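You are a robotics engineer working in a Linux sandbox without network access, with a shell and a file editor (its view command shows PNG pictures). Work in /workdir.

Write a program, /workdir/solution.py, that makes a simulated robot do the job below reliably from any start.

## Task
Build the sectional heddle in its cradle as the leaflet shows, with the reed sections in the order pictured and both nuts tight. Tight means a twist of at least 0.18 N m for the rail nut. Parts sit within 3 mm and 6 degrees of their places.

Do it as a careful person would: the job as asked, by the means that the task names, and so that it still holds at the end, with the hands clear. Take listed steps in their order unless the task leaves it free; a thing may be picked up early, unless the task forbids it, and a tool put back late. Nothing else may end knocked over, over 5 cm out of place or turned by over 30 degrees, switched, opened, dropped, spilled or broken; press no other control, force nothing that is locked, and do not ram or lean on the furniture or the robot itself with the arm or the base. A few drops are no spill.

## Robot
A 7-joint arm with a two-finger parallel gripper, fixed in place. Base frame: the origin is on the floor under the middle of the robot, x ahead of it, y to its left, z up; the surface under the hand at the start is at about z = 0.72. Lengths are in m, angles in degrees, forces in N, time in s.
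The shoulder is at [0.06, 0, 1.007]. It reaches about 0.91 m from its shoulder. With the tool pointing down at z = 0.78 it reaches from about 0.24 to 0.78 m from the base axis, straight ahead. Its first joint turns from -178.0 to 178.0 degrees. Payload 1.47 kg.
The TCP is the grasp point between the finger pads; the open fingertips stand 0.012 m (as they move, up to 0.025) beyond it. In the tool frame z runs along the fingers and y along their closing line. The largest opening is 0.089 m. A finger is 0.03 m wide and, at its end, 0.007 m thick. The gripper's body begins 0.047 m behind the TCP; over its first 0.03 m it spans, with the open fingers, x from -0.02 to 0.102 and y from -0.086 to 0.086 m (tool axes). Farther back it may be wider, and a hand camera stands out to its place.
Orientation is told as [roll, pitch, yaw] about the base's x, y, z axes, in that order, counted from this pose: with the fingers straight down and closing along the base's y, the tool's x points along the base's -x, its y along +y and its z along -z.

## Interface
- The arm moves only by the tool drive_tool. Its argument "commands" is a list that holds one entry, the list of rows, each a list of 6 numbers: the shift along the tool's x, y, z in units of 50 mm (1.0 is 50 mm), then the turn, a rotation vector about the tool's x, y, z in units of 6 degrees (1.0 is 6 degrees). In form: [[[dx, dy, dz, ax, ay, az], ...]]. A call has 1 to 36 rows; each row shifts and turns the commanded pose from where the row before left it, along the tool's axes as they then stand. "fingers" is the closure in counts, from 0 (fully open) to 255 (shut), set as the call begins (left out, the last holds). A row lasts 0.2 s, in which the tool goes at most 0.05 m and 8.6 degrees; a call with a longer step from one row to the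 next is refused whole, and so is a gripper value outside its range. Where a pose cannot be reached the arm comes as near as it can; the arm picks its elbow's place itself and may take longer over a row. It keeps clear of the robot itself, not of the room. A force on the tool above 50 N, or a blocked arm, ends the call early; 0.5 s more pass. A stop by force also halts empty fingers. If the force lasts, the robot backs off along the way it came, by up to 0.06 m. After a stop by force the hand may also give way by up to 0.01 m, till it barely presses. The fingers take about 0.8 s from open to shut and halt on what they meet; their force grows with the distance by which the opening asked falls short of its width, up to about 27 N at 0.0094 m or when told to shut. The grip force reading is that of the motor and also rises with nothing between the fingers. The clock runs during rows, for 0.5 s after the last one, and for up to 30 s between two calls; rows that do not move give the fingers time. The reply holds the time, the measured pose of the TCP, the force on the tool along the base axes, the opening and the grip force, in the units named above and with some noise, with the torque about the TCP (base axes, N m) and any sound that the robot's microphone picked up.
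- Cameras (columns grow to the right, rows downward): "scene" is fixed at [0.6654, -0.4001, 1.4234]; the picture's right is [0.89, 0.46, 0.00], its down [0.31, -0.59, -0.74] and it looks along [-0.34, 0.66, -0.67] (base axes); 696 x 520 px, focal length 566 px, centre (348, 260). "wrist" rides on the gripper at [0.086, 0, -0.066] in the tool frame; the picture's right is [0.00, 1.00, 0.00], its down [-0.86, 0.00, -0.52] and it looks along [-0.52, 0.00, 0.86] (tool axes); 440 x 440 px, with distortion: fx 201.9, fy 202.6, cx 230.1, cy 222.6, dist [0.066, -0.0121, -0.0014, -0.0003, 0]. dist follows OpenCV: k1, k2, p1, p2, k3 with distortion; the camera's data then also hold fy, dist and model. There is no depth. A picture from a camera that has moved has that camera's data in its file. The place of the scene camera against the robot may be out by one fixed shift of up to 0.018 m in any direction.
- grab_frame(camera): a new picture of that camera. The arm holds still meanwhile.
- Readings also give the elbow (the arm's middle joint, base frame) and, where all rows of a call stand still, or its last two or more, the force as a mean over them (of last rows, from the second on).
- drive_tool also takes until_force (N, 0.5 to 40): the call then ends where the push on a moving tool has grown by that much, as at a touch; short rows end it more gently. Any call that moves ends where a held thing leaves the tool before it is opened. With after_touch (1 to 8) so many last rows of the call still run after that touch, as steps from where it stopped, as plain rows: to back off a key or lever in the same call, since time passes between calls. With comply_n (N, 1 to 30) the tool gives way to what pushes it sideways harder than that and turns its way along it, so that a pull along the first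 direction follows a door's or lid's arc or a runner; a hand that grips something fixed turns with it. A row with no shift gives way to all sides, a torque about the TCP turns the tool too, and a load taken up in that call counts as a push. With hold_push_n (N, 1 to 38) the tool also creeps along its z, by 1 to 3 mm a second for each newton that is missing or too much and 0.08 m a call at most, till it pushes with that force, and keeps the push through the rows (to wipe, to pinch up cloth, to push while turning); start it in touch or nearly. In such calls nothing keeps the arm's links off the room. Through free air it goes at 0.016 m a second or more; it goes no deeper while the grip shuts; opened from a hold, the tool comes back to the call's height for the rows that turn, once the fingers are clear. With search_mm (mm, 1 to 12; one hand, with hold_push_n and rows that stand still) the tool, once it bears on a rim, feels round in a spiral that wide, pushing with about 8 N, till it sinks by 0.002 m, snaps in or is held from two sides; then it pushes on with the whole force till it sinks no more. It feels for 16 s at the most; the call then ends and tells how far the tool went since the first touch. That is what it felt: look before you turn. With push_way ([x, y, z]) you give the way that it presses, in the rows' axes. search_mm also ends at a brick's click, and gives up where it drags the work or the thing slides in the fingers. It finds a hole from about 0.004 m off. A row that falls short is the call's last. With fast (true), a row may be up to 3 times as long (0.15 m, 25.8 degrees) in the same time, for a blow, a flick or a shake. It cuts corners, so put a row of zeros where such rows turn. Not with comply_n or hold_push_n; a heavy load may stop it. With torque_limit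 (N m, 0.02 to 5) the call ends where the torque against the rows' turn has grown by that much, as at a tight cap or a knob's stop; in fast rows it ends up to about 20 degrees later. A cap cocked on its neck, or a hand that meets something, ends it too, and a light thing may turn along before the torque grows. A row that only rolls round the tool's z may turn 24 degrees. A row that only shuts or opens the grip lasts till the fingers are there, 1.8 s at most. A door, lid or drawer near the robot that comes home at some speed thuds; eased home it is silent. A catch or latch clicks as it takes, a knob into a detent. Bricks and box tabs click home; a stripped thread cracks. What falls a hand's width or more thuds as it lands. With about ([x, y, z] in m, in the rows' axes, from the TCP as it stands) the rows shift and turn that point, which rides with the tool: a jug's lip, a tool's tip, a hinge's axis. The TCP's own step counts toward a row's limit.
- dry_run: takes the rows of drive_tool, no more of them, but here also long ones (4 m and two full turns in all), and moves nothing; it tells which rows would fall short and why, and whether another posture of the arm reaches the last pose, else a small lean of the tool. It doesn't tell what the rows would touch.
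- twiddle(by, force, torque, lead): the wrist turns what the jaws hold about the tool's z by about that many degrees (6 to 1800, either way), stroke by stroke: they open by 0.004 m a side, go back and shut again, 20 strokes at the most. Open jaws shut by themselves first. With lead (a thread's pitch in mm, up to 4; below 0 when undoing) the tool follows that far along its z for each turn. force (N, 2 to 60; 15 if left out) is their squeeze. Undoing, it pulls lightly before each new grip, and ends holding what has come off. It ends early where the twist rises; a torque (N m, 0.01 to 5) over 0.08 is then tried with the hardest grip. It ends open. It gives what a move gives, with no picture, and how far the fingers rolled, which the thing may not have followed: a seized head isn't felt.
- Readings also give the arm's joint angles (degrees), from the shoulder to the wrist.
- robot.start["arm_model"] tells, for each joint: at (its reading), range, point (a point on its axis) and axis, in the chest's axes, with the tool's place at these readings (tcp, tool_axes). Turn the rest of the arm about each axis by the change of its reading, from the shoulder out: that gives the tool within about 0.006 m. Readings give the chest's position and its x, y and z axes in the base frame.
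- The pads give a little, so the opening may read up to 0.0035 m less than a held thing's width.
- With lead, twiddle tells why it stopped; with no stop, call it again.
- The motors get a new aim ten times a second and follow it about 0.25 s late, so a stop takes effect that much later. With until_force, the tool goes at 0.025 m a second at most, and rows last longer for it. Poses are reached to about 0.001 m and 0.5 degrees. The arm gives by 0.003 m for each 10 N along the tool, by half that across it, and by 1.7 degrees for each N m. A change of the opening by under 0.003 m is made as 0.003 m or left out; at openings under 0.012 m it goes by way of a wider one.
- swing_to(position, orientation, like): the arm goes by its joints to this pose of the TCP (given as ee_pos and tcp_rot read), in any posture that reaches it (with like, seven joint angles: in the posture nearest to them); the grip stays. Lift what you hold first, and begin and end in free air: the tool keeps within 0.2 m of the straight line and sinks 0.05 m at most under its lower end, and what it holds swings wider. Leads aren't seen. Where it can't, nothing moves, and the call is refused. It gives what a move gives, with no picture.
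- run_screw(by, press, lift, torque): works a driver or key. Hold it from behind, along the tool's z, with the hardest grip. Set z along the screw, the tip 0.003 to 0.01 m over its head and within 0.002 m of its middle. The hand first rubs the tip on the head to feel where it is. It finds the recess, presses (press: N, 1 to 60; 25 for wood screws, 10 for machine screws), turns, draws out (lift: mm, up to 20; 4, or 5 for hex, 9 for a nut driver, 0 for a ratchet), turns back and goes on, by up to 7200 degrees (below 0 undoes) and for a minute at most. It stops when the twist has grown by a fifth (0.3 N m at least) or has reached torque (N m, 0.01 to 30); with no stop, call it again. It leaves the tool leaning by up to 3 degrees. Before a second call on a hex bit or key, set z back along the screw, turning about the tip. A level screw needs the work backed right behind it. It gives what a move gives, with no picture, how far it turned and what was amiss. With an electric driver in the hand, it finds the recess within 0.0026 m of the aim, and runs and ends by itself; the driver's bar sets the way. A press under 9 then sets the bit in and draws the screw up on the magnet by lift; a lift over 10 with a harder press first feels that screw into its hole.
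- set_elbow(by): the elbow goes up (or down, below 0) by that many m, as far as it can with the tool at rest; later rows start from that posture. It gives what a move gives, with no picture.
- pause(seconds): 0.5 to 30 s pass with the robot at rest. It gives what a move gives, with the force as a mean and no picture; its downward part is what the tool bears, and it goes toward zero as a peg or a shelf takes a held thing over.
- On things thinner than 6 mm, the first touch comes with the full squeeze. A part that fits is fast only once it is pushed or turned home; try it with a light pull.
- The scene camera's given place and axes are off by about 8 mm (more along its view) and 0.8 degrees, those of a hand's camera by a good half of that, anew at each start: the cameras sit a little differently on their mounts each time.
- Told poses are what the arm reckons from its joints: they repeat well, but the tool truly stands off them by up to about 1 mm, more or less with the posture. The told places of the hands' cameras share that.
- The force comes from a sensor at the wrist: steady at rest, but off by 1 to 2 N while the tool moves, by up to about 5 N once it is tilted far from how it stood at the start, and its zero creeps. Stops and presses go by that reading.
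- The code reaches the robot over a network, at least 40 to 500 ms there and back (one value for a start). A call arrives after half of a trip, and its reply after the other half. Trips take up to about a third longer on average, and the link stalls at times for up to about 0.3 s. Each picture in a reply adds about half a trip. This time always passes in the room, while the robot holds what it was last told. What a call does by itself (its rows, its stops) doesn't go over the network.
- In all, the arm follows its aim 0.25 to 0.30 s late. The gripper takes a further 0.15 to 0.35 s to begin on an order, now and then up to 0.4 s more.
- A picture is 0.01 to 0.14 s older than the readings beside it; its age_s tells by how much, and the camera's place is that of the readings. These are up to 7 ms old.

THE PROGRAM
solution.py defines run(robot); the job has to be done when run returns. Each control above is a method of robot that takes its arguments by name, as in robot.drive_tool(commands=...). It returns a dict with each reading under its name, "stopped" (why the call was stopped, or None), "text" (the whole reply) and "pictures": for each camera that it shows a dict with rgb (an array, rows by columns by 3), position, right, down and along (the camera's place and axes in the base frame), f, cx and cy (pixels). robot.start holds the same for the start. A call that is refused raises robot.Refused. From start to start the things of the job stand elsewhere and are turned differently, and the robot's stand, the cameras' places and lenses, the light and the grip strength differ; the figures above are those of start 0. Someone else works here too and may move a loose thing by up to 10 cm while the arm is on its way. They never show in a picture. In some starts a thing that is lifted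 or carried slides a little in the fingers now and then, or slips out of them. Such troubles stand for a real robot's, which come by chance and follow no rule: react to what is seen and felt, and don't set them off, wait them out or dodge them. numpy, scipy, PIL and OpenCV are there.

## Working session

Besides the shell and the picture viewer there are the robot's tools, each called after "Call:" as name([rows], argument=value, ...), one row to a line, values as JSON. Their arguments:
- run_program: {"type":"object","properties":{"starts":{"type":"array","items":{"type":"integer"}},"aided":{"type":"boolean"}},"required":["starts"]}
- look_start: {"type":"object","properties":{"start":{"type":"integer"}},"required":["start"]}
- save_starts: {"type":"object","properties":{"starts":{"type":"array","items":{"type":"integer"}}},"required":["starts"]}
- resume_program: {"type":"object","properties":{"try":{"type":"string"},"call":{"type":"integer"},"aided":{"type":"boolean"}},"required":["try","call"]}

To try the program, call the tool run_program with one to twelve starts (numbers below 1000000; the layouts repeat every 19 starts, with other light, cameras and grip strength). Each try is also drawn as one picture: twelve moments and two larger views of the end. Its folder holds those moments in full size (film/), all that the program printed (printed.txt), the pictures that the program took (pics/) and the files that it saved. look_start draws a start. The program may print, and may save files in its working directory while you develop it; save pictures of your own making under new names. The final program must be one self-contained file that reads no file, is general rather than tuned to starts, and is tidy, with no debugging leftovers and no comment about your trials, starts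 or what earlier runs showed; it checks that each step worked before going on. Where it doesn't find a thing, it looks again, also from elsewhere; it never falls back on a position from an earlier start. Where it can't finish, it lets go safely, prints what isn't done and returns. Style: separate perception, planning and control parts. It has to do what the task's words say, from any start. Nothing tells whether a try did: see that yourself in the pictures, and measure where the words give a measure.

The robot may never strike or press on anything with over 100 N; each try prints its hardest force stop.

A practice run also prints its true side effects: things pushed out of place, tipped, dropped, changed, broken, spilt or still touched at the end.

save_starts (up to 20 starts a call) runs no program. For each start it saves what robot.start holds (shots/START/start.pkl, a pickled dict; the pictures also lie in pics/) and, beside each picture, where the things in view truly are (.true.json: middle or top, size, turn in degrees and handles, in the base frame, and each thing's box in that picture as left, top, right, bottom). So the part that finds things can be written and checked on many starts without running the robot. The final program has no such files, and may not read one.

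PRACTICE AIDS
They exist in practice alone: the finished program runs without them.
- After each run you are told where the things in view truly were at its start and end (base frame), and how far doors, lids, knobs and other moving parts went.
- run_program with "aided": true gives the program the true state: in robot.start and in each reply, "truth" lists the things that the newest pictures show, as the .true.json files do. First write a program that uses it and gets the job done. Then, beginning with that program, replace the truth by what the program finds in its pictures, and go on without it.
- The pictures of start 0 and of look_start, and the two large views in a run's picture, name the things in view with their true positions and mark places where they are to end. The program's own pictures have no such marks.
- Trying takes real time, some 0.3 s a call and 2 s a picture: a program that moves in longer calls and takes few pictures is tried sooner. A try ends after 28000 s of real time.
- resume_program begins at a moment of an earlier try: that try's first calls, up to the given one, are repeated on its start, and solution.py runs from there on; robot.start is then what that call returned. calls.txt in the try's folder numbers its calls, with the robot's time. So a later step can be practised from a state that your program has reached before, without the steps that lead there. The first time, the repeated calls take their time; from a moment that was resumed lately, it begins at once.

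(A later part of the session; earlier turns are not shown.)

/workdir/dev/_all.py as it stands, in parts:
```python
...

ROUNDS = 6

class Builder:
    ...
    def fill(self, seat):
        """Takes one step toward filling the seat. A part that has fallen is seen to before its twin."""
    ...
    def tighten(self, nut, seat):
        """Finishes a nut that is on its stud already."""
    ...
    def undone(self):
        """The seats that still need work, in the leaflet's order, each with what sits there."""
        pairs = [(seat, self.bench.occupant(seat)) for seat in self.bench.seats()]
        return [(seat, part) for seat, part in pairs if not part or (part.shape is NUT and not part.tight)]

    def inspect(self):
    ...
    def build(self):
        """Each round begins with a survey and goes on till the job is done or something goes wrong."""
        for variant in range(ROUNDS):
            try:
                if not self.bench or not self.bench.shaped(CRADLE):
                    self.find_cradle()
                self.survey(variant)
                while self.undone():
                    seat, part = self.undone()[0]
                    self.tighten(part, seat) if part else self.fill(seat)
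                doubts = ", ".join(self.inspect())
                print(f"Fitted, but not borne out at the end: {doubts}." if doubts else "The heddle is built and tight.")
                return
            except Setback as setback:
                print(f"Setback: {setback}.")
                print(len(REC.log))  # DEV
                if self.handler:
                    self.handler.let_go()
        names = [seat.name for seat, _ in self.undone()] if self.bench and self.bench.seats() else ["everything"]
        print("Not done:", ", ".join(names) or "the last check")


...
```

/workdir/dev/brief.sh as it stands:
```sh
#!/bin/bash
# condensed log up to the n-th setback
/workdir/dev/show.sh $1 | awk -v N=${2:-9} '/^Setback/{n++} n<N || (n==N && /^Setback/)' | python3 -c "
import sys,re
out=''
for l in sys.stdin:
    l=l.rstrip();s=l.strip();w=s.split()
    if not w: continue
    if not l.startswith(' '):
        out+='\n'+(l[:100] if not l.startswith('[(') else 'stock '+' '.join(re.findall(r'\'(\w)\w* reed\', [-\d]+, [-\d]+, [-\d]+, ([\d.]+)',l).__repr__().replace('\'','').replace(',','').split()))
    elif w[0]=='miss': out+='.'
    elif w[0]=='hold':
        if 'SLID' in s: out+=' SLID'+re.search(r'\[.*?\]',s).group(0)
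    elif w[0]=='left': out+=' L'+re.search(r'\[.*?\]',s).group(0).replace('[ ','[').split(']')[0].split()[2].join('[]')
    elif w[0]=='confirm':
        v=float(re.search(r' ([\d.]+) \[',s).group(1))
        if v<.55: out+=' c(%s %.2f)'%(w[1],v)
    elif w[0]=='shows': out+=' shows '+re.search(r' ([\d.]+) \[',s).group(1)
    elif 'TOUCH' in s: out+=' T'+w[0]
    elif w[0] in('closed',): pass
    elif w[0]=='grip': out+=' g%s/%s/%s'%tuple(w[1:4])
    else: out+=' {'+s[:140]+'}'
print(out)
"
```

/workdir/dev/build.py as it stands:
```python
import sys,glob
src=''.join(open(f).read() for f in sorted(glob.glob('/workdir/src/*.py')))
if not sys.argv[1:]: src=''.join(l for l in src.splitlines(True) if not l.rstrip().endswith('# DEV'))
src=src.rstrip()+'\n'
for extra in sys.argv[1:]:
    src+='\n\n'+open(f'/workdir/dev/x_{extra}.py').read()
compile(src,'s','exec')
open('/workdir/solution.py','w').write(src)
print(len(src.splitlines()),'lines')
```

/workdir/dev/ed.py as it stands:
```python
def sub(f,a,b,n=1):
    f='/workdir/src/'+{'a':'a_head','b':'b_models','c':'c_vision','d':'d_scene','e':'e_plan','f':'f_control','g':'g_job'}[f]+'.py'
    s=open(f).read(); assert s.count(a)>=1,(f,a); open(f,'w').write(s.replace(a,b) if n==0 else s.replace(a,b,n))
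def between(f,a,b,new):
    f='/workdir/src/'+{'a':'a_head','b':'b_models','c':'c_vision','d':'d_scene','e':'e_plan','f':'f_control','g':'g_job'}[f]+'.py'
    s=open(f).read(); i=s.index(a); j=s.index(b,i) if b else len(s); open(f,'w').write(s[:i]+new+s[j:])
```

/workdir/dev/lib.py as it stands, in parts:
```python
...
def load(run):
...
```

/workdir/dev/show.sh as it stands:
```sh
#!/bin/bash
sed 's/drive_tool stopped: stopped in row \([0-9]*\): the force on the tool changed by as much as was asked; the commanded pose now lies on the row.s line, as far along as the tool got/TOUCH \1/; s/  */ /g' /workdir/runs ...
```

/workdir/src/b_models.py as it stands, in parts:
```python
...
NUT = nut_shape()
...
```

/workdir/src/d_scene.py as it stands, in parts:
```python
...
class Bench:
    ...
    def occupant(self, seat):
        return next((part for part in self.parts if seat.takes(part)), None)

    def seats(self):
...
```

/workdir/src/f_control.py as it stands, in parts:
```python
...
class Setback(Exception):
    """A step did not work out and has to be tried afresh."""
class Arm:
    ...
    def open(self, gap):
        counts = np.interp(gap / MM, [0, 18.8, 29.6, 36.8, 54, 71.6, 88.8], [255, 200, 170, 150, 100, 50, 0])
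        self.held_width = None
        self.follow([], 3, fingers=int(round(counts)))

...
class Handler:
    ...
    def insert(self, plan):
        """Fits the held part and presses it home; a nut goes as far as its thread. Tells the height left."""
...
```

```bash
cd /workdir && python3 - <<'E'
import sys;sys.path.insert(0,'dev')
from ed import *
sub('g','ROUNDS = 6','ROUNDS, STEPS = 8, 30')
sub('g','''        """The seats that still need work, in the leaflet's order, each with what sits there."""
        pairs = [(seat, self.bench.occupant(seat)) for seat in self.bench.seats()]
        return [(seat, part) for seat, part in pairs if not part or (part.shape is NUT and not part.tight)]
''','''        """The empty seats in the leaflet's order, then those with a slack nut; each with what sits there."""
        pairs = [(seat, self.bench.occupant(seat)) for seat in self.bench.seats()]
        return ([(seat, part) for seat, part in pairs if not part]
                + [(seat, part) for seat, part in pairs if part and part.shape is NUT and not part.tight])

    def assemble(self):
        for _ in range(STEPS):
            if not self.undone():
                return
            seat, part = self.undone()[0]
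            self.tighten(part, seat) if part else self.fill(seat)
        raise Setback("the work makes no headway")
''')
sub('g','''                while self.undone():
                    seat, part = self.undone()[0]
                    self.tighten(part, seat) if part else self.fill(seat)
''','''                self.assemble()
''')
E
python3 dev/build.py rec; timeout 550 python3 dev/t_plan.py 0 1 2 3 4 5 6 7 8 9 10 11 12 13 14 15 16 17 18
```

```text
2190 lines
0 4 s/180/180 b/180/180 w/180/180 y/180/180 y/180/180 w/180/180 b/180/180 p/180/180 p/180/180 g/195/180 n/180/180 n/135/180
1 4 s/180/180 b/180/180 w/180/180 y/180/180 y/180/180 w*26/180/180 b/180/180 p*14/150/180 p/180/180 g/165/180 n/180/180 n/180/180
2 7 MOVE[-360.  110.]->[-360. -115.]*20/135/0 s/0/0 b/180/180 w/180/180 y/180/180 y/180/180 w/180/180 b/180/180 p*8/180/180 p/180/180 g/180/180 n/180/180 n/180/180
3 4 s/180/180 b/180/180 w/180/180 y/180/180 y/180/180 w/180/180 b/180/180 p/180/180 p/180/180 g/180/180 n/180/180 n/180/180
4 4 s/180/180 b/180/180 w/180/180 y/180/180 y/180/180 w/180/180 b/180/180 p/180/180 p/180/180 g/165/180 n/180/180 n/180/180
5 6 MOVE[-102.   63.]->[-360. -100.]/105/180 s/180/180 b/180/180 w/180/180 y/180/180 y/180/180 w*8/180/180 b/180/180 p*8/180/180 p/180/180 g/165/180 n/180/180 n/180/180
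6 5 s/180/180 b/180/180 w/180/180 y/180/180 y/180/180 w/180/180 b/180/180 p/180/180 p/180/180 g/180/180 n/150/180 n/180/180
7 5 s/180/180 b/180/180 w/180/180 y/180/180 y/180/180 w/180/180 b/180/180 p/180/180 p/180/180 g/180/180 n/225/180 n/180/180
8 5 s/180/180 b/180/180 w/180/180 y/180/180 y/180/180 w/180/180 b/180/180 p/180/180 p/180/180 g/0/0 n/0/0 n/0/0
9 5 s/180/180 b/180/180 w/180/180 y/180/180 y/180/180 w*8/180/180 b/180/180 p*8/180/180 p/180/180 g/180/180 n/180/180 n/180/180
10 4 s/180/180 b/180/180 w/180/180 y/180/180 y/180/180 w/180/180 b/180/180 p/180/180 p/180/180 g/180/180 n/180/180 n/180/180
11 4 s/180/180 b/180/180 w/180/180 y/180/180 y/180/180 w/180/180 b/180/180 p*8/180/180 p/180/180 g/180/180 n/180/180 n/180/180
12 5 MOVE[-171. -154.]->[-390. -130.]*8/210/180 s/180/180 b/180/180 w/180/180 y/180/180 y/180/180 w/180/180 b/180/180 p/180/180 p/180/180 g/180/180 n/180/180 n/180/180
13 6 MOVE[-387.   76.]->[-390.  -70.]*8/120/180 s/180/180 b/180/180 w/180/180 y/180/180 y/180/180 w/180/180 b/180/180 p/180/180 p/180/180 g/195/180 n/180/180 n/180/180
14 4 s/180/180 b/180/180 w/180/180 y/180/180 y/180/180 w/180/180 b/180/180 p/180/180 p/180/180 g/180/180 n/180/180 n/180/180
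15 5 s/180/180 b/180/180 w/180/180 y/180/180 y/180/180 w*14/180/180 b/180/180 p*8/180/180 p/180/180 g/180/180 n/180/180 n/180/180
16 6 MOVE[-348.  114.]->[-390.  -70.]*14/135/180 s/180/180 b/180/180 w/180/180 y/180/180 y/180/180 w*8/180/180 b/180/180 p/180/180 p/180/180 g/180/180 n/180/180 n/180/180
17 4 s/180/180 b/180/180 w/180/180 y/180/180 y/180/180 w/180/180 b/180/180 p/180/180 p/180/180 g/180/180 n/180/180 n/180/180
18 6 MOVE[-215.  -52.]->[-390.  -70.]/165/180 s/180/180 b/180/180 w/180/180 y/180/180 y/180/180 w/180/180 b/180/180 p*8/180/180 p/180/180 g/165/180 n/180/180 n/180/180
```

Call:
run_program(starts=[20,25,27,30,32,34,35])

```text
start 20: the program ran to its end; ended at 978 s after 390 calls; force stops 0; side effects: none; picture: runs/022_start20/film.png
truly, at the start (base frame, m): studded rail middle [0.429, 0.56, 0.789], turned -39.0 degrees; blue reed section middle [0.205, 0.679, 0.775], turned -45.0 degrees; white reed section middle [0.633, 0.357, 0.775], turned -45.0 degrees; yellow reed section middle [0.099, 0.573, 0.775], turned -45.0 degrees; yellow reed section middle [0.527, 0.251, 0.775], turned -45.0 degrees; white reed section middle [0.258, 0.732, 0.775], turned -45.0 degrees; blue reed section middle [0.474, 0.198, 0.775], turned -45.0 degrees; end post middle [0.141, 0.764, 0.759], turned -45.0 degrees; end post middle [0.665, 0.241, 0.759], turned -45.0 degrees; grooved rail middle [0.324, 0.368, 0.731], turned 118.0 degrees; rail nut middle [0.055, 0.694, 0.726], turned -110.0 degrees; rail nut middle [0.589, 0.099, 0.726], turned -149.0 degrees; red reed section middle [0.152, 0.626, 0.775], turned -45.0 degrees; heddle cradle middle [0.382, 0.481, 0.73], turned -45.0 degrees; sectional heddle leaflet middle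 [0.554, 0.653, 0.853], turned -45.0 degrees
truly, at the end (base frame, m): studded rail middle [0.382, 0.481, 0.797], turned -45.0 degrees; blue reed section middle [0.301, 0.562, 0.791], turned -45.0 degrees; white reed section middle [0.43, 0.432, 0.791], turned -45.0 degrees; yellow reed section middle [0.366, 0.497, 0.791], turned -45.0 degrees; yellow reed section middle [0.398, 0.464, 0.791], turned -45.0 degrees; white reed section middle [0.333, 0.53, 0.791], turned -45.0 degrees; blue reed section middle [0.463, 0.399, 0.791], turned 135.0 degrees; end post middle [0.273, 0.59, 0.793], turned -18.0 degrees; end post middle [0.49, 0.371, 0.793], turned -45.0 degrees; grooved rail middle [0.382, 0.48, 0.843], turned 135.0 degrees; rail nut middle [0.273, 0.59, 0.86], turned -123.0 degrees; rail nut middle [0.491, 0.371, 0.86], turned -149.0 degrees; red reed section middle [0.152, 0.626, 0.775], turned -45.0 degrees; heddle cradle middle [0.382, 0.481, 0.73], turned -45.0 degrees; sectional heddle leaflet middle [0.554, 0.653, 0.853], turned -45.0 degrees; red reed section middle [0.58, 0.304, 0.775], turned -45.0 degrees
Setback: the nut is not on its stud. | The heddle is built and tight.
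cpu 51.866516219000005 calls 391

start 25: the program ran to its end; ended at 919 s after 359 calls; force stops 0; side effects: none; picture: runs/022_start25/film.png
truly, at the start (base frame, m): studded rail middle [0.529, 0.128, 0.789], turned -89.0 degrees; blue reed section middle [0.475, 0.385, 0.775], turned -90.0 degrees; white reed section middle [0.55, -0.145, 0.775], turned -90.0 degrees; yellow reed section middle [0.325, 0.385, 0.775], turned -90.0 degrees; yellow reed section middle [0.4, -0.145, 0.775], turned -90.0 degrees; white reed section middle [0.55, 0.385, 0.775], turned -90.0 degrees; blue reed section middle [0.325, -0.145, 0.775], turned -90.0 degrees; end post middle [0.49, 0.49, 0.759], turned -90.0 degrees; end post middle [0.49, -0.25, 0.759], turned -90.0 degrees; grooved rail middle [0.376, 0.152, 0.731], turned -90.0 degrees; rail nut middle [0.396, 0.447, 0.726], turned -88.0 degrees; rail nut middle [0.326, -0.227, 0.726], turned 24.0 degrees; red reed section middle [0.4, 0.385, 0.775], turned -90.0 degrees; heddle cradle middle [0.46, 0.12, 0.73], turned -90.0 degrees; sectional heddle leaflet middle [0.704, 0.12, 0.853], turned -90.0 degrees; red reed section middle [0.475, -0.145, 0.775], turned -90.0 degrees
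truly, at the end (base frame, m): studded rail middle [0.46, 0.12, 0.797], turned -90.0 degrees; blue reed section middle [0.46, 0.236, 0.791], turned -90.0 degrees; white reed section middle [0.46, 0.051, 0.791], turned -90.0 degrees; yellow reed section middle [0.46, 0.144, 0.791], turned -90.0 degrees; yellow reed section middle [0.46, 0.098, 0.791], turned -90.0 degrees; white reed section middle [0.46, 0.19, 0.791], turned -90.0 degrees; blue reed section middle [0.46, 0.006, 0.791], turned -90.0 degrees; end post middle [0.461, 0.274, 0.793], turned -90.0 degrees; end post middle [0.459, -0.034, 0.793], turned -90.0 degrees; grooved rail middle [0.46, 0.12, 0.843], turned -90.0 degrees; rail nut middle [0.461, 0.274, 0.86], turned -66.0 degrees; rail nut middle [0.46, -0.034, 0.86], turned 15.0 degrees; red reed section middle [0.4, 0.385, 0.775], turned -90.0 degrees; heddle cradle middle [0.46, 0.12, 0.73], turned -90.0 degrees; sectional heddle leaflet middle [0.704, 0.12, 0.853], turned -90.0 degrees; red reed section middle [0.475, -0.145, 0.775], turned -90.0 degrees
The heddle is built and tight.
cpu 47.137695377 calls 360

start 27: the program ran to its end; ended at 1029 s after 399 calls; force stops 0; side effects: none; picture: runs/022_start27/film.png
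truly, at the start (base frame, m): studded rail middle [0.54, -0.086, 0.789], turned -87.0 degrees; blue reed section middle [0.475, 0.185, 0.775], turned -90.0 degrees; white reed section middle [0.55, -0.345, 0.775], turned -90.0 degrees; yellow reed section middle [0.325, 0.185, 0.775], turned -90.0 degrees; yellow reed section middle [0.4, -0.345, 0.775], turned -90.0 degrees; white reed section middle [0.55, 0.185, 0.775], turned -90.0 degrees; blue reed section middle [0.325, -0.345, 0.775], turned -90.0 degrees; end post middle [0.49, 0.29, 0.759], turned -90.0 degrees; end post middle [0.49, -0.45, 0.759], turned -90.0 degrees; grooved rail middle [0.31, -0.111, 0.731], turned -86.0 degrees; rail nut middle [0.34, 0.267, 0.726], turned -160.0 degrees; rail nut middle [0.486, -0.51, 0.726], turned -72.0 degrees; heddle cradle middle [0.46, -0.08, 0.73], turned -90.0 degrees; sectional heddle leaflet middle [0.704, -0.08, 0.853], turned -90.0 degrees; red reed section middle [0.475, -0.345, 0.775], turned -90.0 degrees; red reed section middle [0.4, 0.185, 0.775], turned -90.0 degrees
truly, at the end (base frame, m): studded rail middle [0.46, -0.08, 0.797], turned -90.0 degrees; blue reed section middle [0.46, 0.035, 0.791], turned -90.0 degrees; white reed section middle [0.46, -0.149, 0.791], turned -90.0 degrees; yellow reed section middle [0.46, -0.057, 0.791], turned -90.0 degrees; yellow reed section middle [0.46, -0.103, 0.791], turned -90.0 degrees; white reed section middle [0.46, -0.011, 0.791], turned -90.0 degrees; blue reed section middle [0.46, -0.195, 0.791], turned 90.0 degrees; end post middle [0.46, 0.074, 0.793], turned -90.0 degrees; end post middle [0.46, -0.234, 0.793], turned -90.0 degrees; grooved rail middle [0.459, -0.08, 0.843], turned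 -90.0 degrees; rail nut middle [0.46, 0.074, 0.86], turned -167.0 degrees; rail nut middle [0.46, -0.234, 0.86], turned -65.0 degrees; red reed section middle [0.4, 0.185, 0.775], turned -90.0 degrees; heddle cradle middle [0.46, -0.08, 0.73], turned -90.0 degrees; sectional heddle leaflet middle [0.704, -0.08, 0.853], turned -90.0 degrees; red reed section middle [0.475, -0.345, 0.775], turned -90.0 degrees
Fitted, but not borne out at the end: blue reed, nut.
cpu 51.595233774 calls 400

start 30: the program ran to its end; ended at 1661 s after 766 calls; force stops 0; side effects: none; picture: runs/022_start30/film.png
truly, at the start (base frame, m): studded rail middle [0.321, 0.534, 0.789], turned -43.0 degrees; blue reed section middle [0.099, 0.644, 0.775], turned -45.0 degrees; white reed section middle [0.527, 0.322, 0.775], turned -45.0 degrees; yellow reed section middle [-0.007, 0.537, 0.775], turned -45.0 degrees; yellow reed section middle [0.421, 0.216, 0.775], turned -45.0 degrees; white reed section middle [0.152, 0.697, 0.775], turned -45.0 degrees; blue reed section middle [0.368, 0.163, 0.775], turned -45.0 degrees; end post middle [0.035, 0.728, 0.759], turned -45.0 degrees; end post middle [0.559, 0.205, 0.759], turned -45.0 degrees; grooved rail middle [0.213, 0.328, 0.731], turned -43.0 degrees; rail nut middle [0.026, 0.463, 0.726], turned -138.0 degrees; rail nut middle [0.508, 0.131, 0.726], turned -134.0 degrees; red reed section middle [0.474, 0.269, 0.775], turned -45.0 degrees; heddle cradle middle [0.276, 0.446, 0.73], turned -45.0 degrees; sectional heddle leaflet middle [0.44, 0.622, 0.853], turned -46.0 degrees
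truly, at the end (base frame, m): studded rail middle [0.276, 0.445, 0.797], turned -45.0 degrees; blue reed section middle [0.194, 0.526, 0.791], turned -45.0 degrees; white reed section middle [0.325, 0.396, 0.791], turned -45.0 degrees; yellow reed section middle [0.26, 0.461, 0.791], turned -45.0 degrees; yellow reed section middle [0.292, 0.429, 0.791], turned -45.0 degrees; white reed section middle [0.227, 0.494, 0.791], turned -45.0 degrees; blue reed section middle [0.357, 0.364, 0.791], turned 135.0 degrees; end post middle [0.167, 0.553, 0.793], turned -44.0 degrees; end post middle [0.384, 0.336, 0.793], turned -45.0 degrees; grooved rail middle [0.276, 0.444, 0.843], turned -45.0 degrees; rail nut middle [0.167, 0.554, 0.86], turned -165.0 degrees; rail nut middle [0.385, 0.336, 0.86], turned -171.0 degrees; red reed section middle [0.046, 0.59, 0.775], turned -45.0 degrees; heddle cradle middle [0.276, 0.446, 0.73], turned -45.0 degrees; sectional heddle leaflet middle [0.44, 0.622, 0.853], turned -46.0 degrees; red reed section middle [0.474, 0.269, 0.775], turned -45.0 degrees
Setback: the grooved rail is not where it was. | Setback: the grooved rail had to be dragged clear. | Setback: the part is not in the fingers. | Setback: the part is not in the fingers. | Setback: the nut had to be dragged clear. | Setback: the nut had to be dragged clear. | Setback: the nut did not stay in place. | Fitted, but not borne out at the end: white reed, yellow reed.
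cpu 132.359792887 calls 767

start 32: the program ran to its end; ended at 1220 s after 469 calls; force stops 0; side effects: none; picture: runs/022_start32/film.png
truly, at the start (base frame, m): studded rail middle [0.424, 0.521, 0.789], turned -46.0 degrees; blue reed section middle [0.205, 0.608, 0.775], turned -45.0 degrees; white reed section middle [0.633, 0.287, 0.775], turned -45.0 degrees; yellow reed section middle [0.099, 0.502, 0.775], turned -45.0 degrees; yellow reed section middle [0.527, 0.181, 0.775], turned -45.0 degrees; white reed section middle [0.258, 0.661, 0.775], turned -45.0 degrees; blue reed section middle [0.474, 0.127, 0.775], turned -45.0 degrees; end post middle [0.141, 0.693, 0.759], turned -45.0 degrees; end post middle [0.665, 0.17, 0.759], turned -45.0 degrees; grooved rail middle [0.299, 0.324, 0.731], turned -34.0 degrees; rail nut middle [0.162, 0.738, 0.726], turned -8.0 degrees; rail nut middle [0.583, 0.026, 0.726], turned -22.0 degrees; heddle cradle middle [0.382, 0.41, 0.73], turned -45.0 degrees; red reed section middle [0.58, 0.234, 0.775], turned -45.0 degrees; sectional heddle leaflet middle [0.554, 0.583, 0.853], turned -45.0 degrees; red reed section middle [0.152, 0.555, 0.775], turned -45.0 degrees
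truly, at the end (base frame, m): studded rail middle [0.381, 0.411, 0.797], turned -45.0 degrees; blue reed section middle [0.3, 0.492, 0.791], turned -45.0 degrees; white reed section middle [0.43, 0.362, 0.791], turned -45.0 degrees; yellow reed section middle [0.365, 0.427, 0.791], turned -45.0 degrees; yellow reed section middle [0.397, 0.394, 0.791], turned -45.0 degrees; white reed section middle [0.332, 0.46, 0.791], turned -45.0 degrees; blue reed section middle [0.462, 0.329, 0.791], turned -45.0 degrees; end post middle [0.272, 0.52, 0.793], turned -45.0 degrees; end post middle [0.49, 0.301, 0.793], turned -44.0 degrees; grooved rail middle [0.381, 0.41, 0.843], turned -45.0 degrees; rail nut middle [0.273, 0.52, 0.86], turned 66.0 degrees; rail nut middle [0.49, 0.301, 0.86], turned -97.0 degrees; red reed section middle [0.152, 0.555, 0.775], turned -45.0 degrees; heddle cradle middle [0.382, 0.41, 0.73], turned -45.0 degrees; sectional heddle leaflet middle [0.554, 0.583, 0.853], turned -45.0 degrees; red reed section middle [0.58, 0.234, 0.775], turned -45.0 degrees
Fitted, but not borne out at the end: white reed, white reed.
cpu 52.446201019 calls 470

start 34: the program ran to its end; ended at 1114 s after 422 calls; force stops 0; side effects: none; picture: runs/022_start34/film.png
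truly, at the start (base frame, m): studded rail middle [0.5, 0.461, 0.789], turned -44.0 degrees; blue reed section middle [0.24, 0.643, 0.775], turned -45.0 degrees; white reed section middle [0.668, 0.322, 0.775], turned -45.0 degrees; yellow reed section middle [0.134, 0.537, 0.775], turned -45.0 degrees; yellow reed section middle [0.562, 0.216, 0.775], turned -45.0 degrees; white reed section middle [0.293, 0.697, 0.775], turned -45.0 degrees; blue reed section middle [0.509, 0.163, 0.775], turned -45.0 degrees; end post middle [0.177, 0.728, 0.759], turned -45.0 degrees; end post middle [0.7, 0.205, 0.759], turned -45.0 degrees; grooved rail middle [0.362, 0.377, 0.731], turned 135.0 degrees; rail nut middle [0.105, 0.664, 0.726], turned -77.0 degrees; rail nut middle [0.636, 0.055, 0.726], turned 115.0 degrees; red reed section middle [0.615, 0.269, 0.775], turned -45.0 degrees; heddle cradle middle [0.417, 0.445, 0.73], turned -45.0 degrees
truly, at the end (base frame, m): studded rail middle [0.417, 0.446, 0.797], turned -45.0 degrees; blue reed section middle [0.336, 0.527, 0.791], turned -45.0 degrees; white reed section middle [0.466, 0.397, 0.791], turned -45.0 degrees; yellow reed section middle [0.401, 0.462, 0.791], turned -45.0 degrees; yellow reed section middle [0.433, 0.43, 0.791], turned -45.0 degrees; white reed section middle [0.368, 0.495, 0.791], turned -45.0 degrees; blue reed section middle [0.498, 0.365, 0.791], turned 135.0 degrees; end post middle [0.308, 0.554, 0.793], turned -30.0 degrees; end post middle [0.527, 0.337, 0.793], turned -45.0 degrees; grooved rail middle [0.418, 0.445, 0.843], turned 135.0 degrees; rail nut middle [0.308, 0.555, 0.86], turned -112.0 degrees; rail nut middle [0.526, 0.337, 0.86], turned 48.0 degrees; red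 reed section middle [0.187, 0.59, 0.775], turned -45.0 degrees; heddle cradle middle [0.417, 0.445, 0.73], turned -45.0 degrees; sectional heddle leaflet middle [0.59, 0.618, 0.853], turned -45.0 degrees
Setback: the nut is not on its stud. | Fitted, but not borne out at the end: white reed, yellow reed, white reed.
cpu 54.208920166999995 calls 423

start 35: the program ran to its end; ended at 1308 s after 466 calls; force stops 0; side effects: none; picture: runs/022_start35/film.png
truly, at the start (base frame, m): studded rail middle [0.542, 0.447, 0.789], turned -46.0 degrees; blue reed section middle [0.276, 0.608, 0.775], turned -45.0 degrees; white reed section middle [0.703, 0.287, 0.775], turned -45.0 degrees; yellow reed section middle [0.17, 0.502, 0.775], turned -45.0 degrees; yellow reed section middle [0.597, 0.181, 0.775], turned -45.0 degrees; white reed section middle [0.329, 0.661, 0.775], turned -45.0 degrees; blue reed section middle [0.544, 0.127, 0.775], turned -45.0 degrees; end post middle [0.212, 0.693, 0.759], turned -45.0 degrees; end post middle [0.735, 0.17, 0.759], turned -45.0 degrees; grooved rail middle [0.402, 0.303, 0.731], turned 128.0 degrees; rail nut middle [0.287, 0.737, 0.726], turned 24.0 degrees; rail nut middle [0.642, 0.056, 0.726], turned -114.0 degrees; red reed section middle [0.223, 0.555, 0.775], turned -45.0 degrees; heddle cradle middle [0.452, 0.41, 0.73], turned -45.0 degrees
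truly, at the end (base frame, m): studded rail middle [0.453, 0.41, 0.797], turned -45.0 degrees; blue reed section middle [0.372, 0.492, 0.791], turned -45.0 degrees; white reed section middle [0.501, 0.361, 0.791], turned -45.0 degrees; yellow reed section middle [0.436, 0.426, 0.791], turned -45.0 degrees; yellow reed section middle [0.469, 0.394, 0.791], turned -45.0 degrees; white reed section middle [0.404, 0.459, 0.791], turned -45.0 degrees; blue reed section middle [0.534, 0.328, 0.791], turned -45.0 degrees; end post middle [0.345, 0.519, 0.793], turned -45.0 degrees; end post middle [0.561, 0.301, 0.793], turned -46.0 degrees; grooved rail middle [0.453, 0.409, 0.843], turned -45.0 degrees; rail nut middle [0.344, 0.519, 0.86], turned 84.0 degrees; rail nut middle [0.561, 0.301, 0.86], turned -144.0 degrees; red reed section middle [0.223, 0.555, 0.775], turned -45.0 degrees; heddle cradle middle [0.452, 0.41, 0.73], turned -45.0 degrees; sectional heddle leaflet middle [0.625, 0.583, 0.853], turned -45.0 degrees; red reed section middle [0.65, 0.234, 0.775], turned -45.0 degrees
The heddle is built and tight.
cpu 50.180673657999996 calls 467
```

```bash
cd /workdir && cat > dev/t_torque.py <<'E'
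import pickle,sys,numpy as np
for run in sys.argv[1:]:
    L=pickle.load(open(f'/workdir/runs/{run}/log.pkl','rb'));out=''
    for i,(n,k,r) in enumerate(L):
        if not isinstance(r,dict): continue
        if n=='twiddle': out+='\n  %d twiddle rolled %s %s Tz %.2f |'%(i,r.get('fingers rolled'),(r.get('stopped') or r['text'].split('\n')[0])[:70],r['ft_torque'][2])
        if 'torque_limit' in k: out+=' %.2f:%s(%.2f,g%.0f)'%(k['torque_limit'],'Y' if r['stopped'] else 'n',r['ft_torque'][2],r['grip_force'])
    print(run,out)
E
python3 dev/t_torque.py 022_start{20,25,27,30,32,34,35}; cat runs/022_start20/printed.txt
```

```text
022_start20 
  291 twiddle rolled 1130.0 time: 565.0 Tz 0.00 |
  294 twiddle rolled 900.0 time: 628.5 Tz 0.01 | 0.18:n(0.03,g28) 0.18:Y(-0.12,g28) 0.23:Y(-0.14,g28)
  330 twiddle rolled 1150.0 time: 769.4 Tz 0.01 |
  366 twiddle rolled 1027.0 the twist at the wrist rose to the torque asked for Tz 0.00 | 0.18:Y(-0.17,g28) 0.23:n(0.23,g28) 0.23:Y(-0.12,g28)
022_start25 
  294 twiddle rolled 1110.0 time: 597.6 Tz 0.00 |
  297 twiddle rolled 900.0 time: 661.2 Tz 0.00 | 0.18:n(0.02,g28) 0.18:Y(-0.10,g28) 0.23:Y(0.01,g28)
  333 twiddle rolled 1150.0 time: 797.2 Tz 0.01 |
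  336 twiddle rolled 900.0 time: 860.4 Tz 0.00 | 0.18:n(0.12,g28) 0.18:Y(-0.12,g28) 0.23:Y(-0.08,g28)
022_start27 
  330 twiddle rolled 960.0 time: 677.9 Tz 0.01 |
  333 twiddle rolled 890.0 time: 741.7 Tz 0.01 | 0.18:n(0.03,g24) 0.18:n(0.03,g23) 0.18:Y(-0.15,g24) 0.23:Y(-0.12,g24)
  377 twiddle rolled 1170.0 time: 911.3 Tz 0.00 |
  380 twiddle rolled 900.0 time: 974.8 Tz 0.02 | 0.18:Y(-0.13,g24) 0.23:Y(-0.12,g24)
022_start30 
  697 twiddle rolled 1120.0 time: 1339.2 Tz -0.01 |
  700 twiddle rolled 890.0 time: 1403.8 Tz -0.01 | 0.18:n(0.01,g28) 0.18:Y(-0.13,g28) 0.23:Y(-0.18,g27)
  738 twiddle rolled 1140.0 time: 1539.8 Tz -0.02 |
  741 twiddle rolled 900.0 time: 1602.7 Tz -0.02 | 0.18:n(0.03,g28) 0.18:Y(-0.13,g28) 0.23:Y(-0.21,g28)
022_start32 
  338 twiddle rolled 950.0 time: 599.7 Tz 0.00 |
  341 twiddle rolled 890.0 time: 663.2 Tz -0.01 | 0.18:n(0.00,g23) 0.18:n(0.01,g23) 0.18:Y(-0.13,g23) 0.23:n(0.11,g23) 0.23:n(0.13,g23) 0.23:n(0.13,g23) 0.23:n(0.10,g23) 0.23:n(0.10,g22) 0.23:n(0.09,g23) 0.23:n(0.11,g23) 0.23:n(0.12,g22)
  411 twiddle rolled 980.0 time: 951.2 Tz -0.02 |
  414 twiddle rolled 900.0 time: 1013.4 Tz -0.02 | 0.18:n(-0.02,g23) 0.18:n(0.00,g23) 0.18:Y(-0.15,g23) 0.23:n(0.11,g23) 0.23:n(0.10,g23) 0.23:n(0.10,g23) 0.23:n(0.08,g23) 0.23:n(0.06,g23) 0.23:n(0.11,g23) 0.23:n(0.10,g23) 0.23:n(0.14,g23)
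022_start34 
  321 twiddle rolled 1150.0 time: 669.0 Tz 0.02 |
  369 twiddle rolled 1010.0 time: 839.3 Tz 0.04 |
  372 twiddle rolled 880.0 time: 903.5 Tz 0.03 | 0.18:n(0.04,g28) 0.18:n(0.04,g28) 0.18:Y(-0.09,g28) 0.23:Y(0.06,g28)
  401 twiddle rolled 1068.0 the twist at the wrist rose to the torque asked for Tz 0.04 | 0.18:Y(-0.13,g28) 0.23:Y(-0.07,g28)
022_start35 
  311 twiddle rolled 960.0 time: 581.2 Tz 0.00 |
  314 twiddle rolled 900.0 time: 645.2 Tz 0.00 | 0.18:n(0.03,g22) 0.18:n(0.03,g22) 0.18:n(0.13,g22) 0.18:n(0.13,g22) 0.18:n(0.14,g22) 0.18:Y(-0.10,g22) 0.23:n(0.13,g22) 0.23:n(0.13,g22) 0.23:n(0.11,g22) 0.23:n(0.13,g22) 0.23:n(0.14,g22) 0.23:n(0.14,g22) 0.23:n(0.14,g22) 0.23:n(0.14,g21)
  396 twiddle rolled 990.0 time: 984.2 Tz 0.00 |
  399 twiddle rolled 900.0 time: 1047.6 Tz -0.01 | 0.18:n(0.02,g22) 0.18:n(0.02,g22) 0.18:n(0.11,g22) 0.18:n(0.12,g22) 0.18:n(0.10,g22) 0.18:Y(-0.11,g22) 0.23:n(0.10,g22) 0.23:n(0.08,g22) 0.23:n(0.09,g22) 0.23:n(0.09,g22) 0.23:n(0.10,g22) 0.23:n(0.10,g22) 0.23:n(0.11,g23) 0.23:n(0.10,g22)
Setback: the nut is not on its stud. | The heddle is built and tight.
cpu 51.866516219000005 calls 391
```

```bash
cd /workdir && dev/brief.sh 022_start30 | grep -v elbow | cut -c1-900 | tail -n +9
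```

```text
white reed 263.4 146 gwhite/reed/-180.. L[7.31] T[164] L[-0.72] shows 0.76
blue reed 299.9 169 gblue/reed/180.. L[7.38] T[187] L[-0.96] shows 0.7
post 337.4 192 gpost/180/180...... T[216] L[111.43].. L[104.84] T[224] L[-0.27] shows 0.81
post 389.1 229 gpost/180/180. L[105.16] T[245] L[-0.3] shows 0.75
grooved rail 429.3 250 ggrooved/rail/-178 c(grooved 0.00)
Setback: the grooved rail is not where it was.
survey 283 [-0.82 2.99 2.17 0.4 0.24 0.23]
stock [(r 0.71) (y 0.66) (w 0.66) (b 0.66) (w 0.65) (y 0.58) (b 0.58) (r 0.54)]
grooved rail 495.3 283
drag [ -0. -20. 0.] T[287]
Setback: the grooved rail had to be dragged clear.
survey 319 [-0.68 2.97 2.21 0.38 0.21 0.21]
stock [(r 0.71) (y 0.66) (w 0.66) (b 0.66) (w 0.65) (y 0.58) (b 0.58) (r 0.54)]
grooved rail 625.0 338 ggrooved/rail/0 c(studded 0.00). c(studded 0.00). L[26.87] T[356] L[0.24] shows 0.98
nut 660.7 361 gnut/0/0 {[368] drive_tool stopped: stopped in row 8: the held thing left the tool; the commanded pose is now the measured one F=[0.2, 0.1, -0.1]}
Setback: the part is not in the fingers.
survey 396 [-0.7 2.5 2.46 0.34 0.22 0.17]
stock [(r 0.71) (y 0.66) (w 0.66) (b 0.66) (w 0.65) (y 0.58) (b 0.58) (r 0.54)]
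relocating 396 [-0.18 -0.12] gnut/120/180 T[408] shows 0.98
Setback: the part is not in the fingers.
survey 454 [-0.8 2.74 2.3 0.37 0.24 0.16]
stock [(r 0.71) (y 0.66) (w 0.66) (b 0.66) (w 0.65) (y 0.58) (b 0.58) (r 0.54)]
nut 846.0 454
fallen [-174.73 -138.36 10.24 179.99 0.03 0. ]
Setback: the nut had to be dragged clear.
survey 492 [-0.53 2.92 2.32 0.38 0.19 0.15]
stock [(r 0.71) (y 0.66) (w 0.66) (b 0.66) (w 0.65) (y 0.58) (b 0.58) (r 0.54)]
nut 930.8 492
fallen [-172.07 -137.64 10.44 179.99 0.07 0.01]
Setback: the nut had to be dragged clear.
survey 527 [-0.96 2.85 2.31 0.41 0.25 0.14]
stock [(r 0.71) (y 0.66) (w 0.66) (b 0.66) (w 0.65) (y 0.58) (b 0.58) (r 0.54)]
nut 1011.0 527
fallen [-168.45 -137.14 12. 61.58 169.14 -0. ] gnut/80/0 shows 0.01 shows 0.0
Setback: the nut did not stay in place.
survey 576 [-0.52 3.03 2.01 0.39 0.17 0.15]
stock [(r 0.71) (y 0.66) (w 0.66) (b 0.66) (w 0.65) (y 0.58) (b 0.58) (r 0.54)]
relocating 576 [ 0.39 -0.06] gnut/-150/180 T[588] shows 0.82
nut 1192.9 611 gnut/-180/180. T[625] L[15.59]. T[629] L[15.61].. T[635] L[15.49].. T[641] L[15.14].. T[647] L[15.1]...... T[661] L[15.16].. T[667] L[15.25].. T[673] L[14.61].. T[679] L[14.73]...... L[7.67] T[695] L[7.41] {twiddle 1120.0 7} {nut at [-0.72 -0.43 2.82 0.01 0.04 0. ] [ -1.43 -2.85 4.89 -3.29 -0.42 138.95]} {twiddle 890.0 6} {nut at [-1.2 -0.1 -0.48 -0.01 -0.05 -0. ] [ -0.79 -0.56 2.41 -0.32 -0.26 148.83]} {[709] drive_tool stopped: stopped in row 16: the torque grew by the amount asked; the commanded pose is now the measured one F=[0.2, -1.0, -} {[713] drive_tool stopped: stopped in row 4: the torque grew by the amount asked; the commanded pose is now the measured one F=[0.1, -0.7, -0} shows 0.79
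Fitted, but not borne out at the end: white reed, yellow reed.
```

```bash
cd /workdir && cat dev/x_tw.py; head -c 3500 runs/017_start35/out.txt; echo; head -c 2500 runs/016_start35/out.txt
```

```text
def run(robot):
    def yaw():
        r=robot.grab_frame(camera='wrist');t=[x for x in r.get('truth',[]) if 'nut' in x['name'] and x['centre'][2]>.8]
        return [x['yaw'] for x in t]
    robot.drive_tool(commands=[[[0,0,0,0,0,-3]]*10])
    print(yaw())
    def stroke(step,n,lim):
        a=robot.drive_tool(commands=[[[0]*6]*5],fingers=255)
        o={'torque_limit':lim} if lim else {}
        r=robot.drive_tool(commands=[[[0,0,0,0,0,step/6]]*n],**o)
        d=(a['tcp_rot'][2]-r['tcp_rot'][2]+180)%360-180
        robot.drive_tool(commands=[[[0]*6]*3],fingers=150)
        k=int(abs(d)/20)+1
        robot.drive_tool(commands=[[[0,0,0,0,0,-d/6/k]]*k])
        print(step,n,lim,'turned %.1f'%d,'tz',a['ft_torque'][2],r['ft_torque'][2],a['grip_force'],(r['stopped'] or '')[:30],yaw(),r['ee_pos'])
    stroke(6,12,.1)
    for l in (.06,.08,.1,.12,.14,.16,.17,.18,.19,.2,.21,.22): stroke(2,30,l)
    for l in (.16,.18,.2,.22,.24): stroke(8,10,l)
    for l in (.18,.2,.22,.24): stroke(20,5,l)
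    for f,t in (60,.2),(60,.26),(15,.2),(15,.26),(60,.26):
        r=robot.twiddle(by=200,force=f,torque=t,lead=1);print(f,t,r['fingers rolled'],r['strokes'],yaw(),r['ee_pos'])
[-173.0]
6 12 0.1 turned 72.0 tz 0.01 -0.01 22.2  [115.0] [0.3439, 0.5191, 0.8818]
   [9] drive_tool stopped: stopped in row 10: the torque grew by the amount asked; the commanded pose is now the measured one F=[0.1, 0.4, 0.2]
2 30 0.06 turned 17.4 tz 0.0 0.01 22.2 stopped in row 10: the torque  [98.0] [0.3443, 0.5193, 0.8821]
   [14] drive_tool stopped: stopped in row 6: the torque grew by the amount asked; the commanded pose is now the measured one F=[-0.3, 0.2, 0.2]
2 30 0.08 turned 10.4 tz 0.02 -0.03 22.1 stopped in row 6: the torque g [88.0] [0.3443, 0.5194, 0.8821]
   [19] drive_tool stopped: stopped in row 4: the torque grew by the amount asked; the commanded pose is now the measured one F=[0.5, 0.0, 0.2]
2 30 0.1 turned 6.9 tz -0.07 -0.09 22.1 stopped in row 4: the torque g [81.0] [0.3442, 0.5195, 0.8823]
   [24] drive_tool stopped: stopped in row 3: the torque grew by the amount asked; the commanded pose is now the measured one F=[0.3, 0.1, 0.2]
2 30 0.12 turned 1.9 tz 0.02 -0.13 21.7 stopped in row 3: the torque g [82.0] [0.3442, 0.5196, 0.8825]
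   [29] drive_tool stopped: stopped in row 3: the torque grew by the amount asked; the commanded pose is now the measured one F=[0.1, 0.3, 0.1]
2 30 0.14 turned 2.4 tz 0.04 -0.11 22.7 stopped in row 3: the torque g [83.0] [0.3443, 0.5196, 0.8824]
2 30 0.16 turned 59.8 tz -0.01 0.08 22.0  [78.0] [0.3446, 0.5192, 0.8822]
   [39] drive_tool stopped: stopped in row 6: the torque grew by the amount asked; the commanded pose is now the measured one F=[0.3, 0.0, 0.4]
2 30 0.17 turned 10.1 tz 0.03 -0.09 21.7 stopped in row 6: the torque g [78.0] [0.3443, 0.5194, 0.882]
   [44] drive_tool stopped: stopped in row 7: the torque grew by the amount asked; the commanded pose is now the measured one F=[0.3, 0.2, 0.3]
2 30 0.18 turned 12.1 tz 0.02 -0.06 22.0 stopped in row 7: the torque g [78.0] [0.3436, 0.5189, 0.8823]
2 30 0.19 turned 59.7 tz -0.03 0.14 21.7  [77.0] [0.3438, 0.5193, 0.8825]
2 30 0.2 turned 59.9 tz 0.04 0.15 21.7  [76.0] [0.344, 0.5191, 0.8818]
2 30 0.21 turned 59.6 tz -0.05 0.19 22.1  [75.0] [0.3436, 0.5193, 0.8823]
2 30 0.22 turned 59.7 tz -0.03 0.18 21.7  [74.0] [0.3434, 0.5191, 0.8822]
   [69] drive_tool stopped: stopped in row 3: the torque grew by the amount asked; the commanded pose is now the measured one F=[-0.2, 0.4, 0.2]
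8 10 0.16 turned 12.1 tz 0.0 -0.13 21.6 stopped in row 3: the torque g [74.0] [0.3436, 0.5186, 0.8825]
   [74] drive_tool stopped: stopped in row 3: the torque grew by the amount asked; the commanded pose is now the measured one F=[0.1, -0.1, 0.3]
8 10 0.18 turned 15.6 tz 0.02 -0.11 22.3 stopped in row 3: the torque g [74.0] [0.3435, 0.5188, 0.8827]
8 10 0.2 turned 79.7 tz 0.02 0.11 21.2  [74.0] [0.3435, 0.5191, 0.8827]
8 10 0.22 turned 80.0 tz 0.02 0.08 22.2  [74.0] [0.3434, 0.519, 0.8826]
8 10 0.24 turned 79.8 tz -0.07 0.09 21.9  [73.0] [0.3438, 0.519, 0.8821]
   [94] drive_tool stopped: stopped in row 3: the torque grew by the amount asked; the commanded pose is now the measured one F=[-0.3, 0.5, 0.5]
20 5 0.18 turned 16.9 tz 0.0 -0.13 22.3 stopped in row 3: the torque g [77.0] [0.3435, 0.5188, 0.8824]
20 5 0.2 turned 99.9 tz -0.07 0.08 21.9  [75.0] [0.3435, 0.5191, 0.8825]
20 5 0.22 turned 99.9 tz -0.04 0.07 22.1  [75.0] [0.3437, 0.5189, 0.882]
20 5 0.24 turned 100.0 tz -0.05 0.08 21.6  [75.0] [0.3433, 0.519, 0.8821]
60 0.2 200.0 3 [74.0] [0.3437, 0.5189, 0.8826]
60 0.26 200.0 3 [74.0] [0.3424, 0.5192, 0.8824]
   [117] twiddle stopped: the twist at the
[(-173.0, 0.86)]
3 8 None turned 24.2 tz 0.01 0.02 0.0 21.8  [(163.0, 0.86)]
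3 8 None turned 24.2 tz -0.02 0.02 0.01 22.1  [(139.0, 0.86)]
3 15 0.15 turned 34.4 tz 0.01 -0.02 0.0 21.8  [(105.0, 0.86)]
3 15 0.18 turned 34.2 tz 0.0 0.11 0.05 21.9  [(82.0, 0.86)]
3 15 0.2 turned 33.9 tz 0.03 0.07 0.04 22.5  [(79.0, 0.86)]
3 15 0.22 turned 34.1 tz 0.0 0.09 0.08 21.7  [(78.0, 0.86)]
3 15 0.24 turned 34.1 tz 0.0 0.08 0.07 22.1  [(78.0, 0.86)]
3 15 0.26 turned 34.0 tz 0.0 0.09 0.05 21.5  [(77.0, 0.86)]
3 15 0.2 turned 33.8 tz 0.0 0.09 0.07 21.7  [(77.0, 0.86)]
8 8 None turned 33.7 tz 0.0 0.07 0.06 21.9  [(77.0, 0.86)]
8 8 None turned 33.6 tz 0.0 0.05 0.01 21.4  [(77.0, 0.86)]
8 8 None turned 33.8 tz 0.01 0.05 0.0 22.0  [(77.0, 0.86)]
8 8 None turned 33.6 tz 0.0 0.02 -0.02 21.9  [(76.0, 0.86)]
   [81] drive_tool stopped: stopped in row 5: the torque grew by the amount asked; the commanded pose is now the measured one F=[0.2, 0.0, 0.1]
3 15 0.18 turned 11.5 tz -0.01 -0.1 -0.06 21.8 stopped in row 5: the torque grew by the amount asked; the c [(76.0, 0.86)]
3 15 0.2 turned 33.5 tz 0.0 0.07 0.06 22.0  [(76.0, 0.86)]
3 15 0.22 turned 33.3 tz 0.0 0.06 0.03 22.3  [(76.0, 0.86)]
3 15 0.24 turned 33.1 tz -0.02 0.08 0.08 21.9  [(75.0, 0.86)]
3 15 0.26 turned 32.7 tz -0.03 0.1 0.07 21.9  [(75.0, 0.86)]
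8 8 0.2 turned 32.4 tz -0.02 0.06 0.06 21.8  [(75.0, 0.86)]
8 8 0.22 turned 32.0 tz -0.01 0.1 0.08 22.2  [(74.0, 0.86)]
8 8 0.24 turned 32.2 tz -0.02 0.09 0.06 21.7  [(74.0, 0.86)]
```

```bash
cd /workdir && dev/show.sh 022_start30 | grep -v elbow | awk '/^survey 396/,/^nut 1192/' | cut -c1-210 | grep -v '^\[(' | grep -v 'confirm .* reed\|confirm rack'
```

```text
survey 396 [-0.7 2.5 2.46 0.34 0.22 0.17]
relocating 396 [-0.18 -0.12]
 grip nut 120 180 26 [ 4.37 -7.56 31.98] to [-179.98 -114.99 0.03 0.01 0.02 -0. ]
 confirm nut 0.98 [-0.71 -0.21 -0. 0. 0. -0. ]
 closed 0.0256 [-1. 0.87 -0.3 -0.13 0.29 -0.11]
 hold [0. 0. 0.] [-0.1 0.58 0.53] [ 0.03 0.05 0.01 -0.03 0.05 0.03]
 hold [-0.75 0.75 0. ] [-0.08 0.62 0.65] [-0.18 -0.03 0.03 0. -0.02 -0.01]
 hold [-0.75 0.75 0. ] [-0.07 0.6 0.65] [-0.12 -0.02 0.02 0.02 -0.04 -0.02]
 [408] TOUCH 7 F=[-0.3, 0.1, -0.1]
 shows nut 0.98 [-0.61 0.56 -0.04 -0.09 -0.01 -0. ]
nut 770.4 413
 grip nut 180 180 0 [ 0. 0. 27.42] to [-154.62 1.05 134.01 0.2 0.02 -0.24]
 confirm nut 0.58 [-0.37 0.93 -0. 0. 0. -0.01]
 closed 0.0256 [-0.03 -0.48 0.36 0.07 -0.09 -0.07]
 hold [0. 0.75 0. ] [-0.06 0.56 0.49] [-0.22 0.23 -0.01 -0.02 -0.01 -0. ]
 hold [1.5 1.5 0. ] [-0.07 0.6 0.47] [-0.11 -0.09 0. -0.02 0.02 -0. ]
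 [423] drive_tool stopped: stopped in row 6: the held thing left the tool; the commanded pose is now the measured one F=[0.4, -0.1, 0.1]
Setback: the part is not in the fingers.
424
 confirm cradle 0.73 [-0.05 -0.15 0.16 -0.01 0.04 -0.07]
 confirm nut 0.9 [ 0.13 -0.1 -0.37 0. 0. -0. ]
survey 454 [-0.8 2.74 2.3 0.37 0.24 0.16]
nut 846.0 454
fallen [-174.73 -138.36 10.24 179.99 0.03 0. ]
drag [ 5. -0. 0.]
 confirm nut 0.7 [ 0.45 0.08 -0. -0. 0. -0.03]
 [459] TOUCH 10 F=[0.1, -0.4, 0.3]
Setback: the nut had to be dragged clear.
462
 confirm cradle 0.8 [-0.13 0.17 -0.13 -0.01 -0.01 0.09]
 confirm nut 0.96 [ 0.16 -0.09 0.23 -0. 0. 0. ]
survey 492 [-0.53 2.92 2.32 0.38 0.19 0.15]
nut 930.8 492
fallen [-172.07 -137.64 10.44 179.99 0.07 0.01]
drag [ 5. -0. 0.]
 confirm nut 0.66 [ 0.06 0.19 0. -0. 0. -0.03]
 [497] TOUCH 10 F=[0.4, -0.5, 0.3]
Setback: the nut had to be dragged clear.
500
 confirm cradle 0.76 [ 0. -0.18 0.09 -0.01 -0.01 0.02]
 confirm nut 0.95 [-0.09 -0.08 -0.07 0. 0. -0. ]
survey 527 [-0.96 2.85 2.31 0.41 0.25 0.14]
nut 1011.0 527
fallen [-168.45 -137.14 12. 61.58 169.14 -0. ]
 grip nut 80 0 58 [ -6.8 -11.78 -15.69] to [-175.83 -140.72 20.95 100.83 41.78 -100.87]
 confirm nut 0.82 [ 0.3 -0.58 0. -0. 0. 0. ]
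 closed 0.0256 [-0.48 -0.34 -0.24 -0.12 -0.23 0.14]
 hold [0. 0. 0.] [-0.07 0.69 0.64] [ 0.21 -0.23 0.15 0. -0. 0. ]
 hold [0. 0. 0.] [-0.08 0.61 0.64] [ 0.13 -0.13 0.08 0. 0. -0. ]
 hold [0. 0. 0.] [-0.08 0.7 0.69] [ 0. -0.04 0.06 0. -0. 0. ]
 shows nut 0.01 [ 0.06 -0.05 0.09 0. -0. -0. ]
 shows nut 0.0 [-0.01 0. 0.02 0.01 -0. 0. ]
Setback: the nut did not stay in place.
546
 confirm cradle 0.75 [ 0.03 0.17 0.09 0.01 -0.03 -0.01]
 confirm nut 0.86 [ 0.18 -0.17 -0.27 0. 0. -0. ]
survey 576 [-0.52 3.03 2.01 0.39 0.17 0.15]
relocating 576 [ 0.39 -0.06]
 grip nut -150 180 8 [ 2.4 1.39 29.31] to [390.04 -55.01 -0.22 0.02 0.06 0. ]
 confirm nut 0.92 [ 0.56 0.31 0. 0. 0. -0. ]
 closed 0.026 [-0.22 0.21 0.19 0.03 -0.02 -0.06]
 hold [-0.75 0. 0. ] [-0.1 0.74 0.82] [-0.01 0.1 -0.01 -0.02 0.02 0. ]
 hold [-0.75 0. 0. ] [-0.08 0.73 0.83] [ 0. 0.08 -0.01 -0.07 -0.02 0.01]
 hold [-0.75 0. 0. ] [-0.09 0.71 0.74] [-0.02 -0.01 -0. 0.08 0.06 -0.02]
 [588] TOUCH 7 F=[0.3, -0.7, -0.2]
 shows nut 0.82 [-0.32 -1.02 -0.11 0.09 0.03 0. ]
relocating 593 [-0.15 -0.12]
 grip nut -180 180 26 [ 8.73 0. 31.98] to [-149.96 -115.01 0.36 0.02 0.06 0. ]
 confirm nut 0.98 [ 0.3 -0.31 -0. 0. 0. -0. ]
 closed 0.0256 [ 0.21 0.06 -0.62 -0.18 0.25 -0.09]
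 hold [-0.75 0. 0. ] [-0.1 0.69 0.75] [ 0.03 0.04 -0.02 -0.04 -0. 0.02]
 hold [-0.75 0. 0. ] [-0.09 0.58 0.75] [ 0.01 0.09 -0. -0.02 0. 0.01]
 hold [-2.25 0.75 0. ] [-0.09 0.59 0.66] [ 0.12 0.08 -0.06 -0.02 0.01 0.01]
 [606] TOUCH 7 F=[0.3, -0.5, -0.2]
 shows nut 0.93 [ 0.17 -1.08 -0.01 0.16 0.01 0. ]
nut 1192.9 611
```

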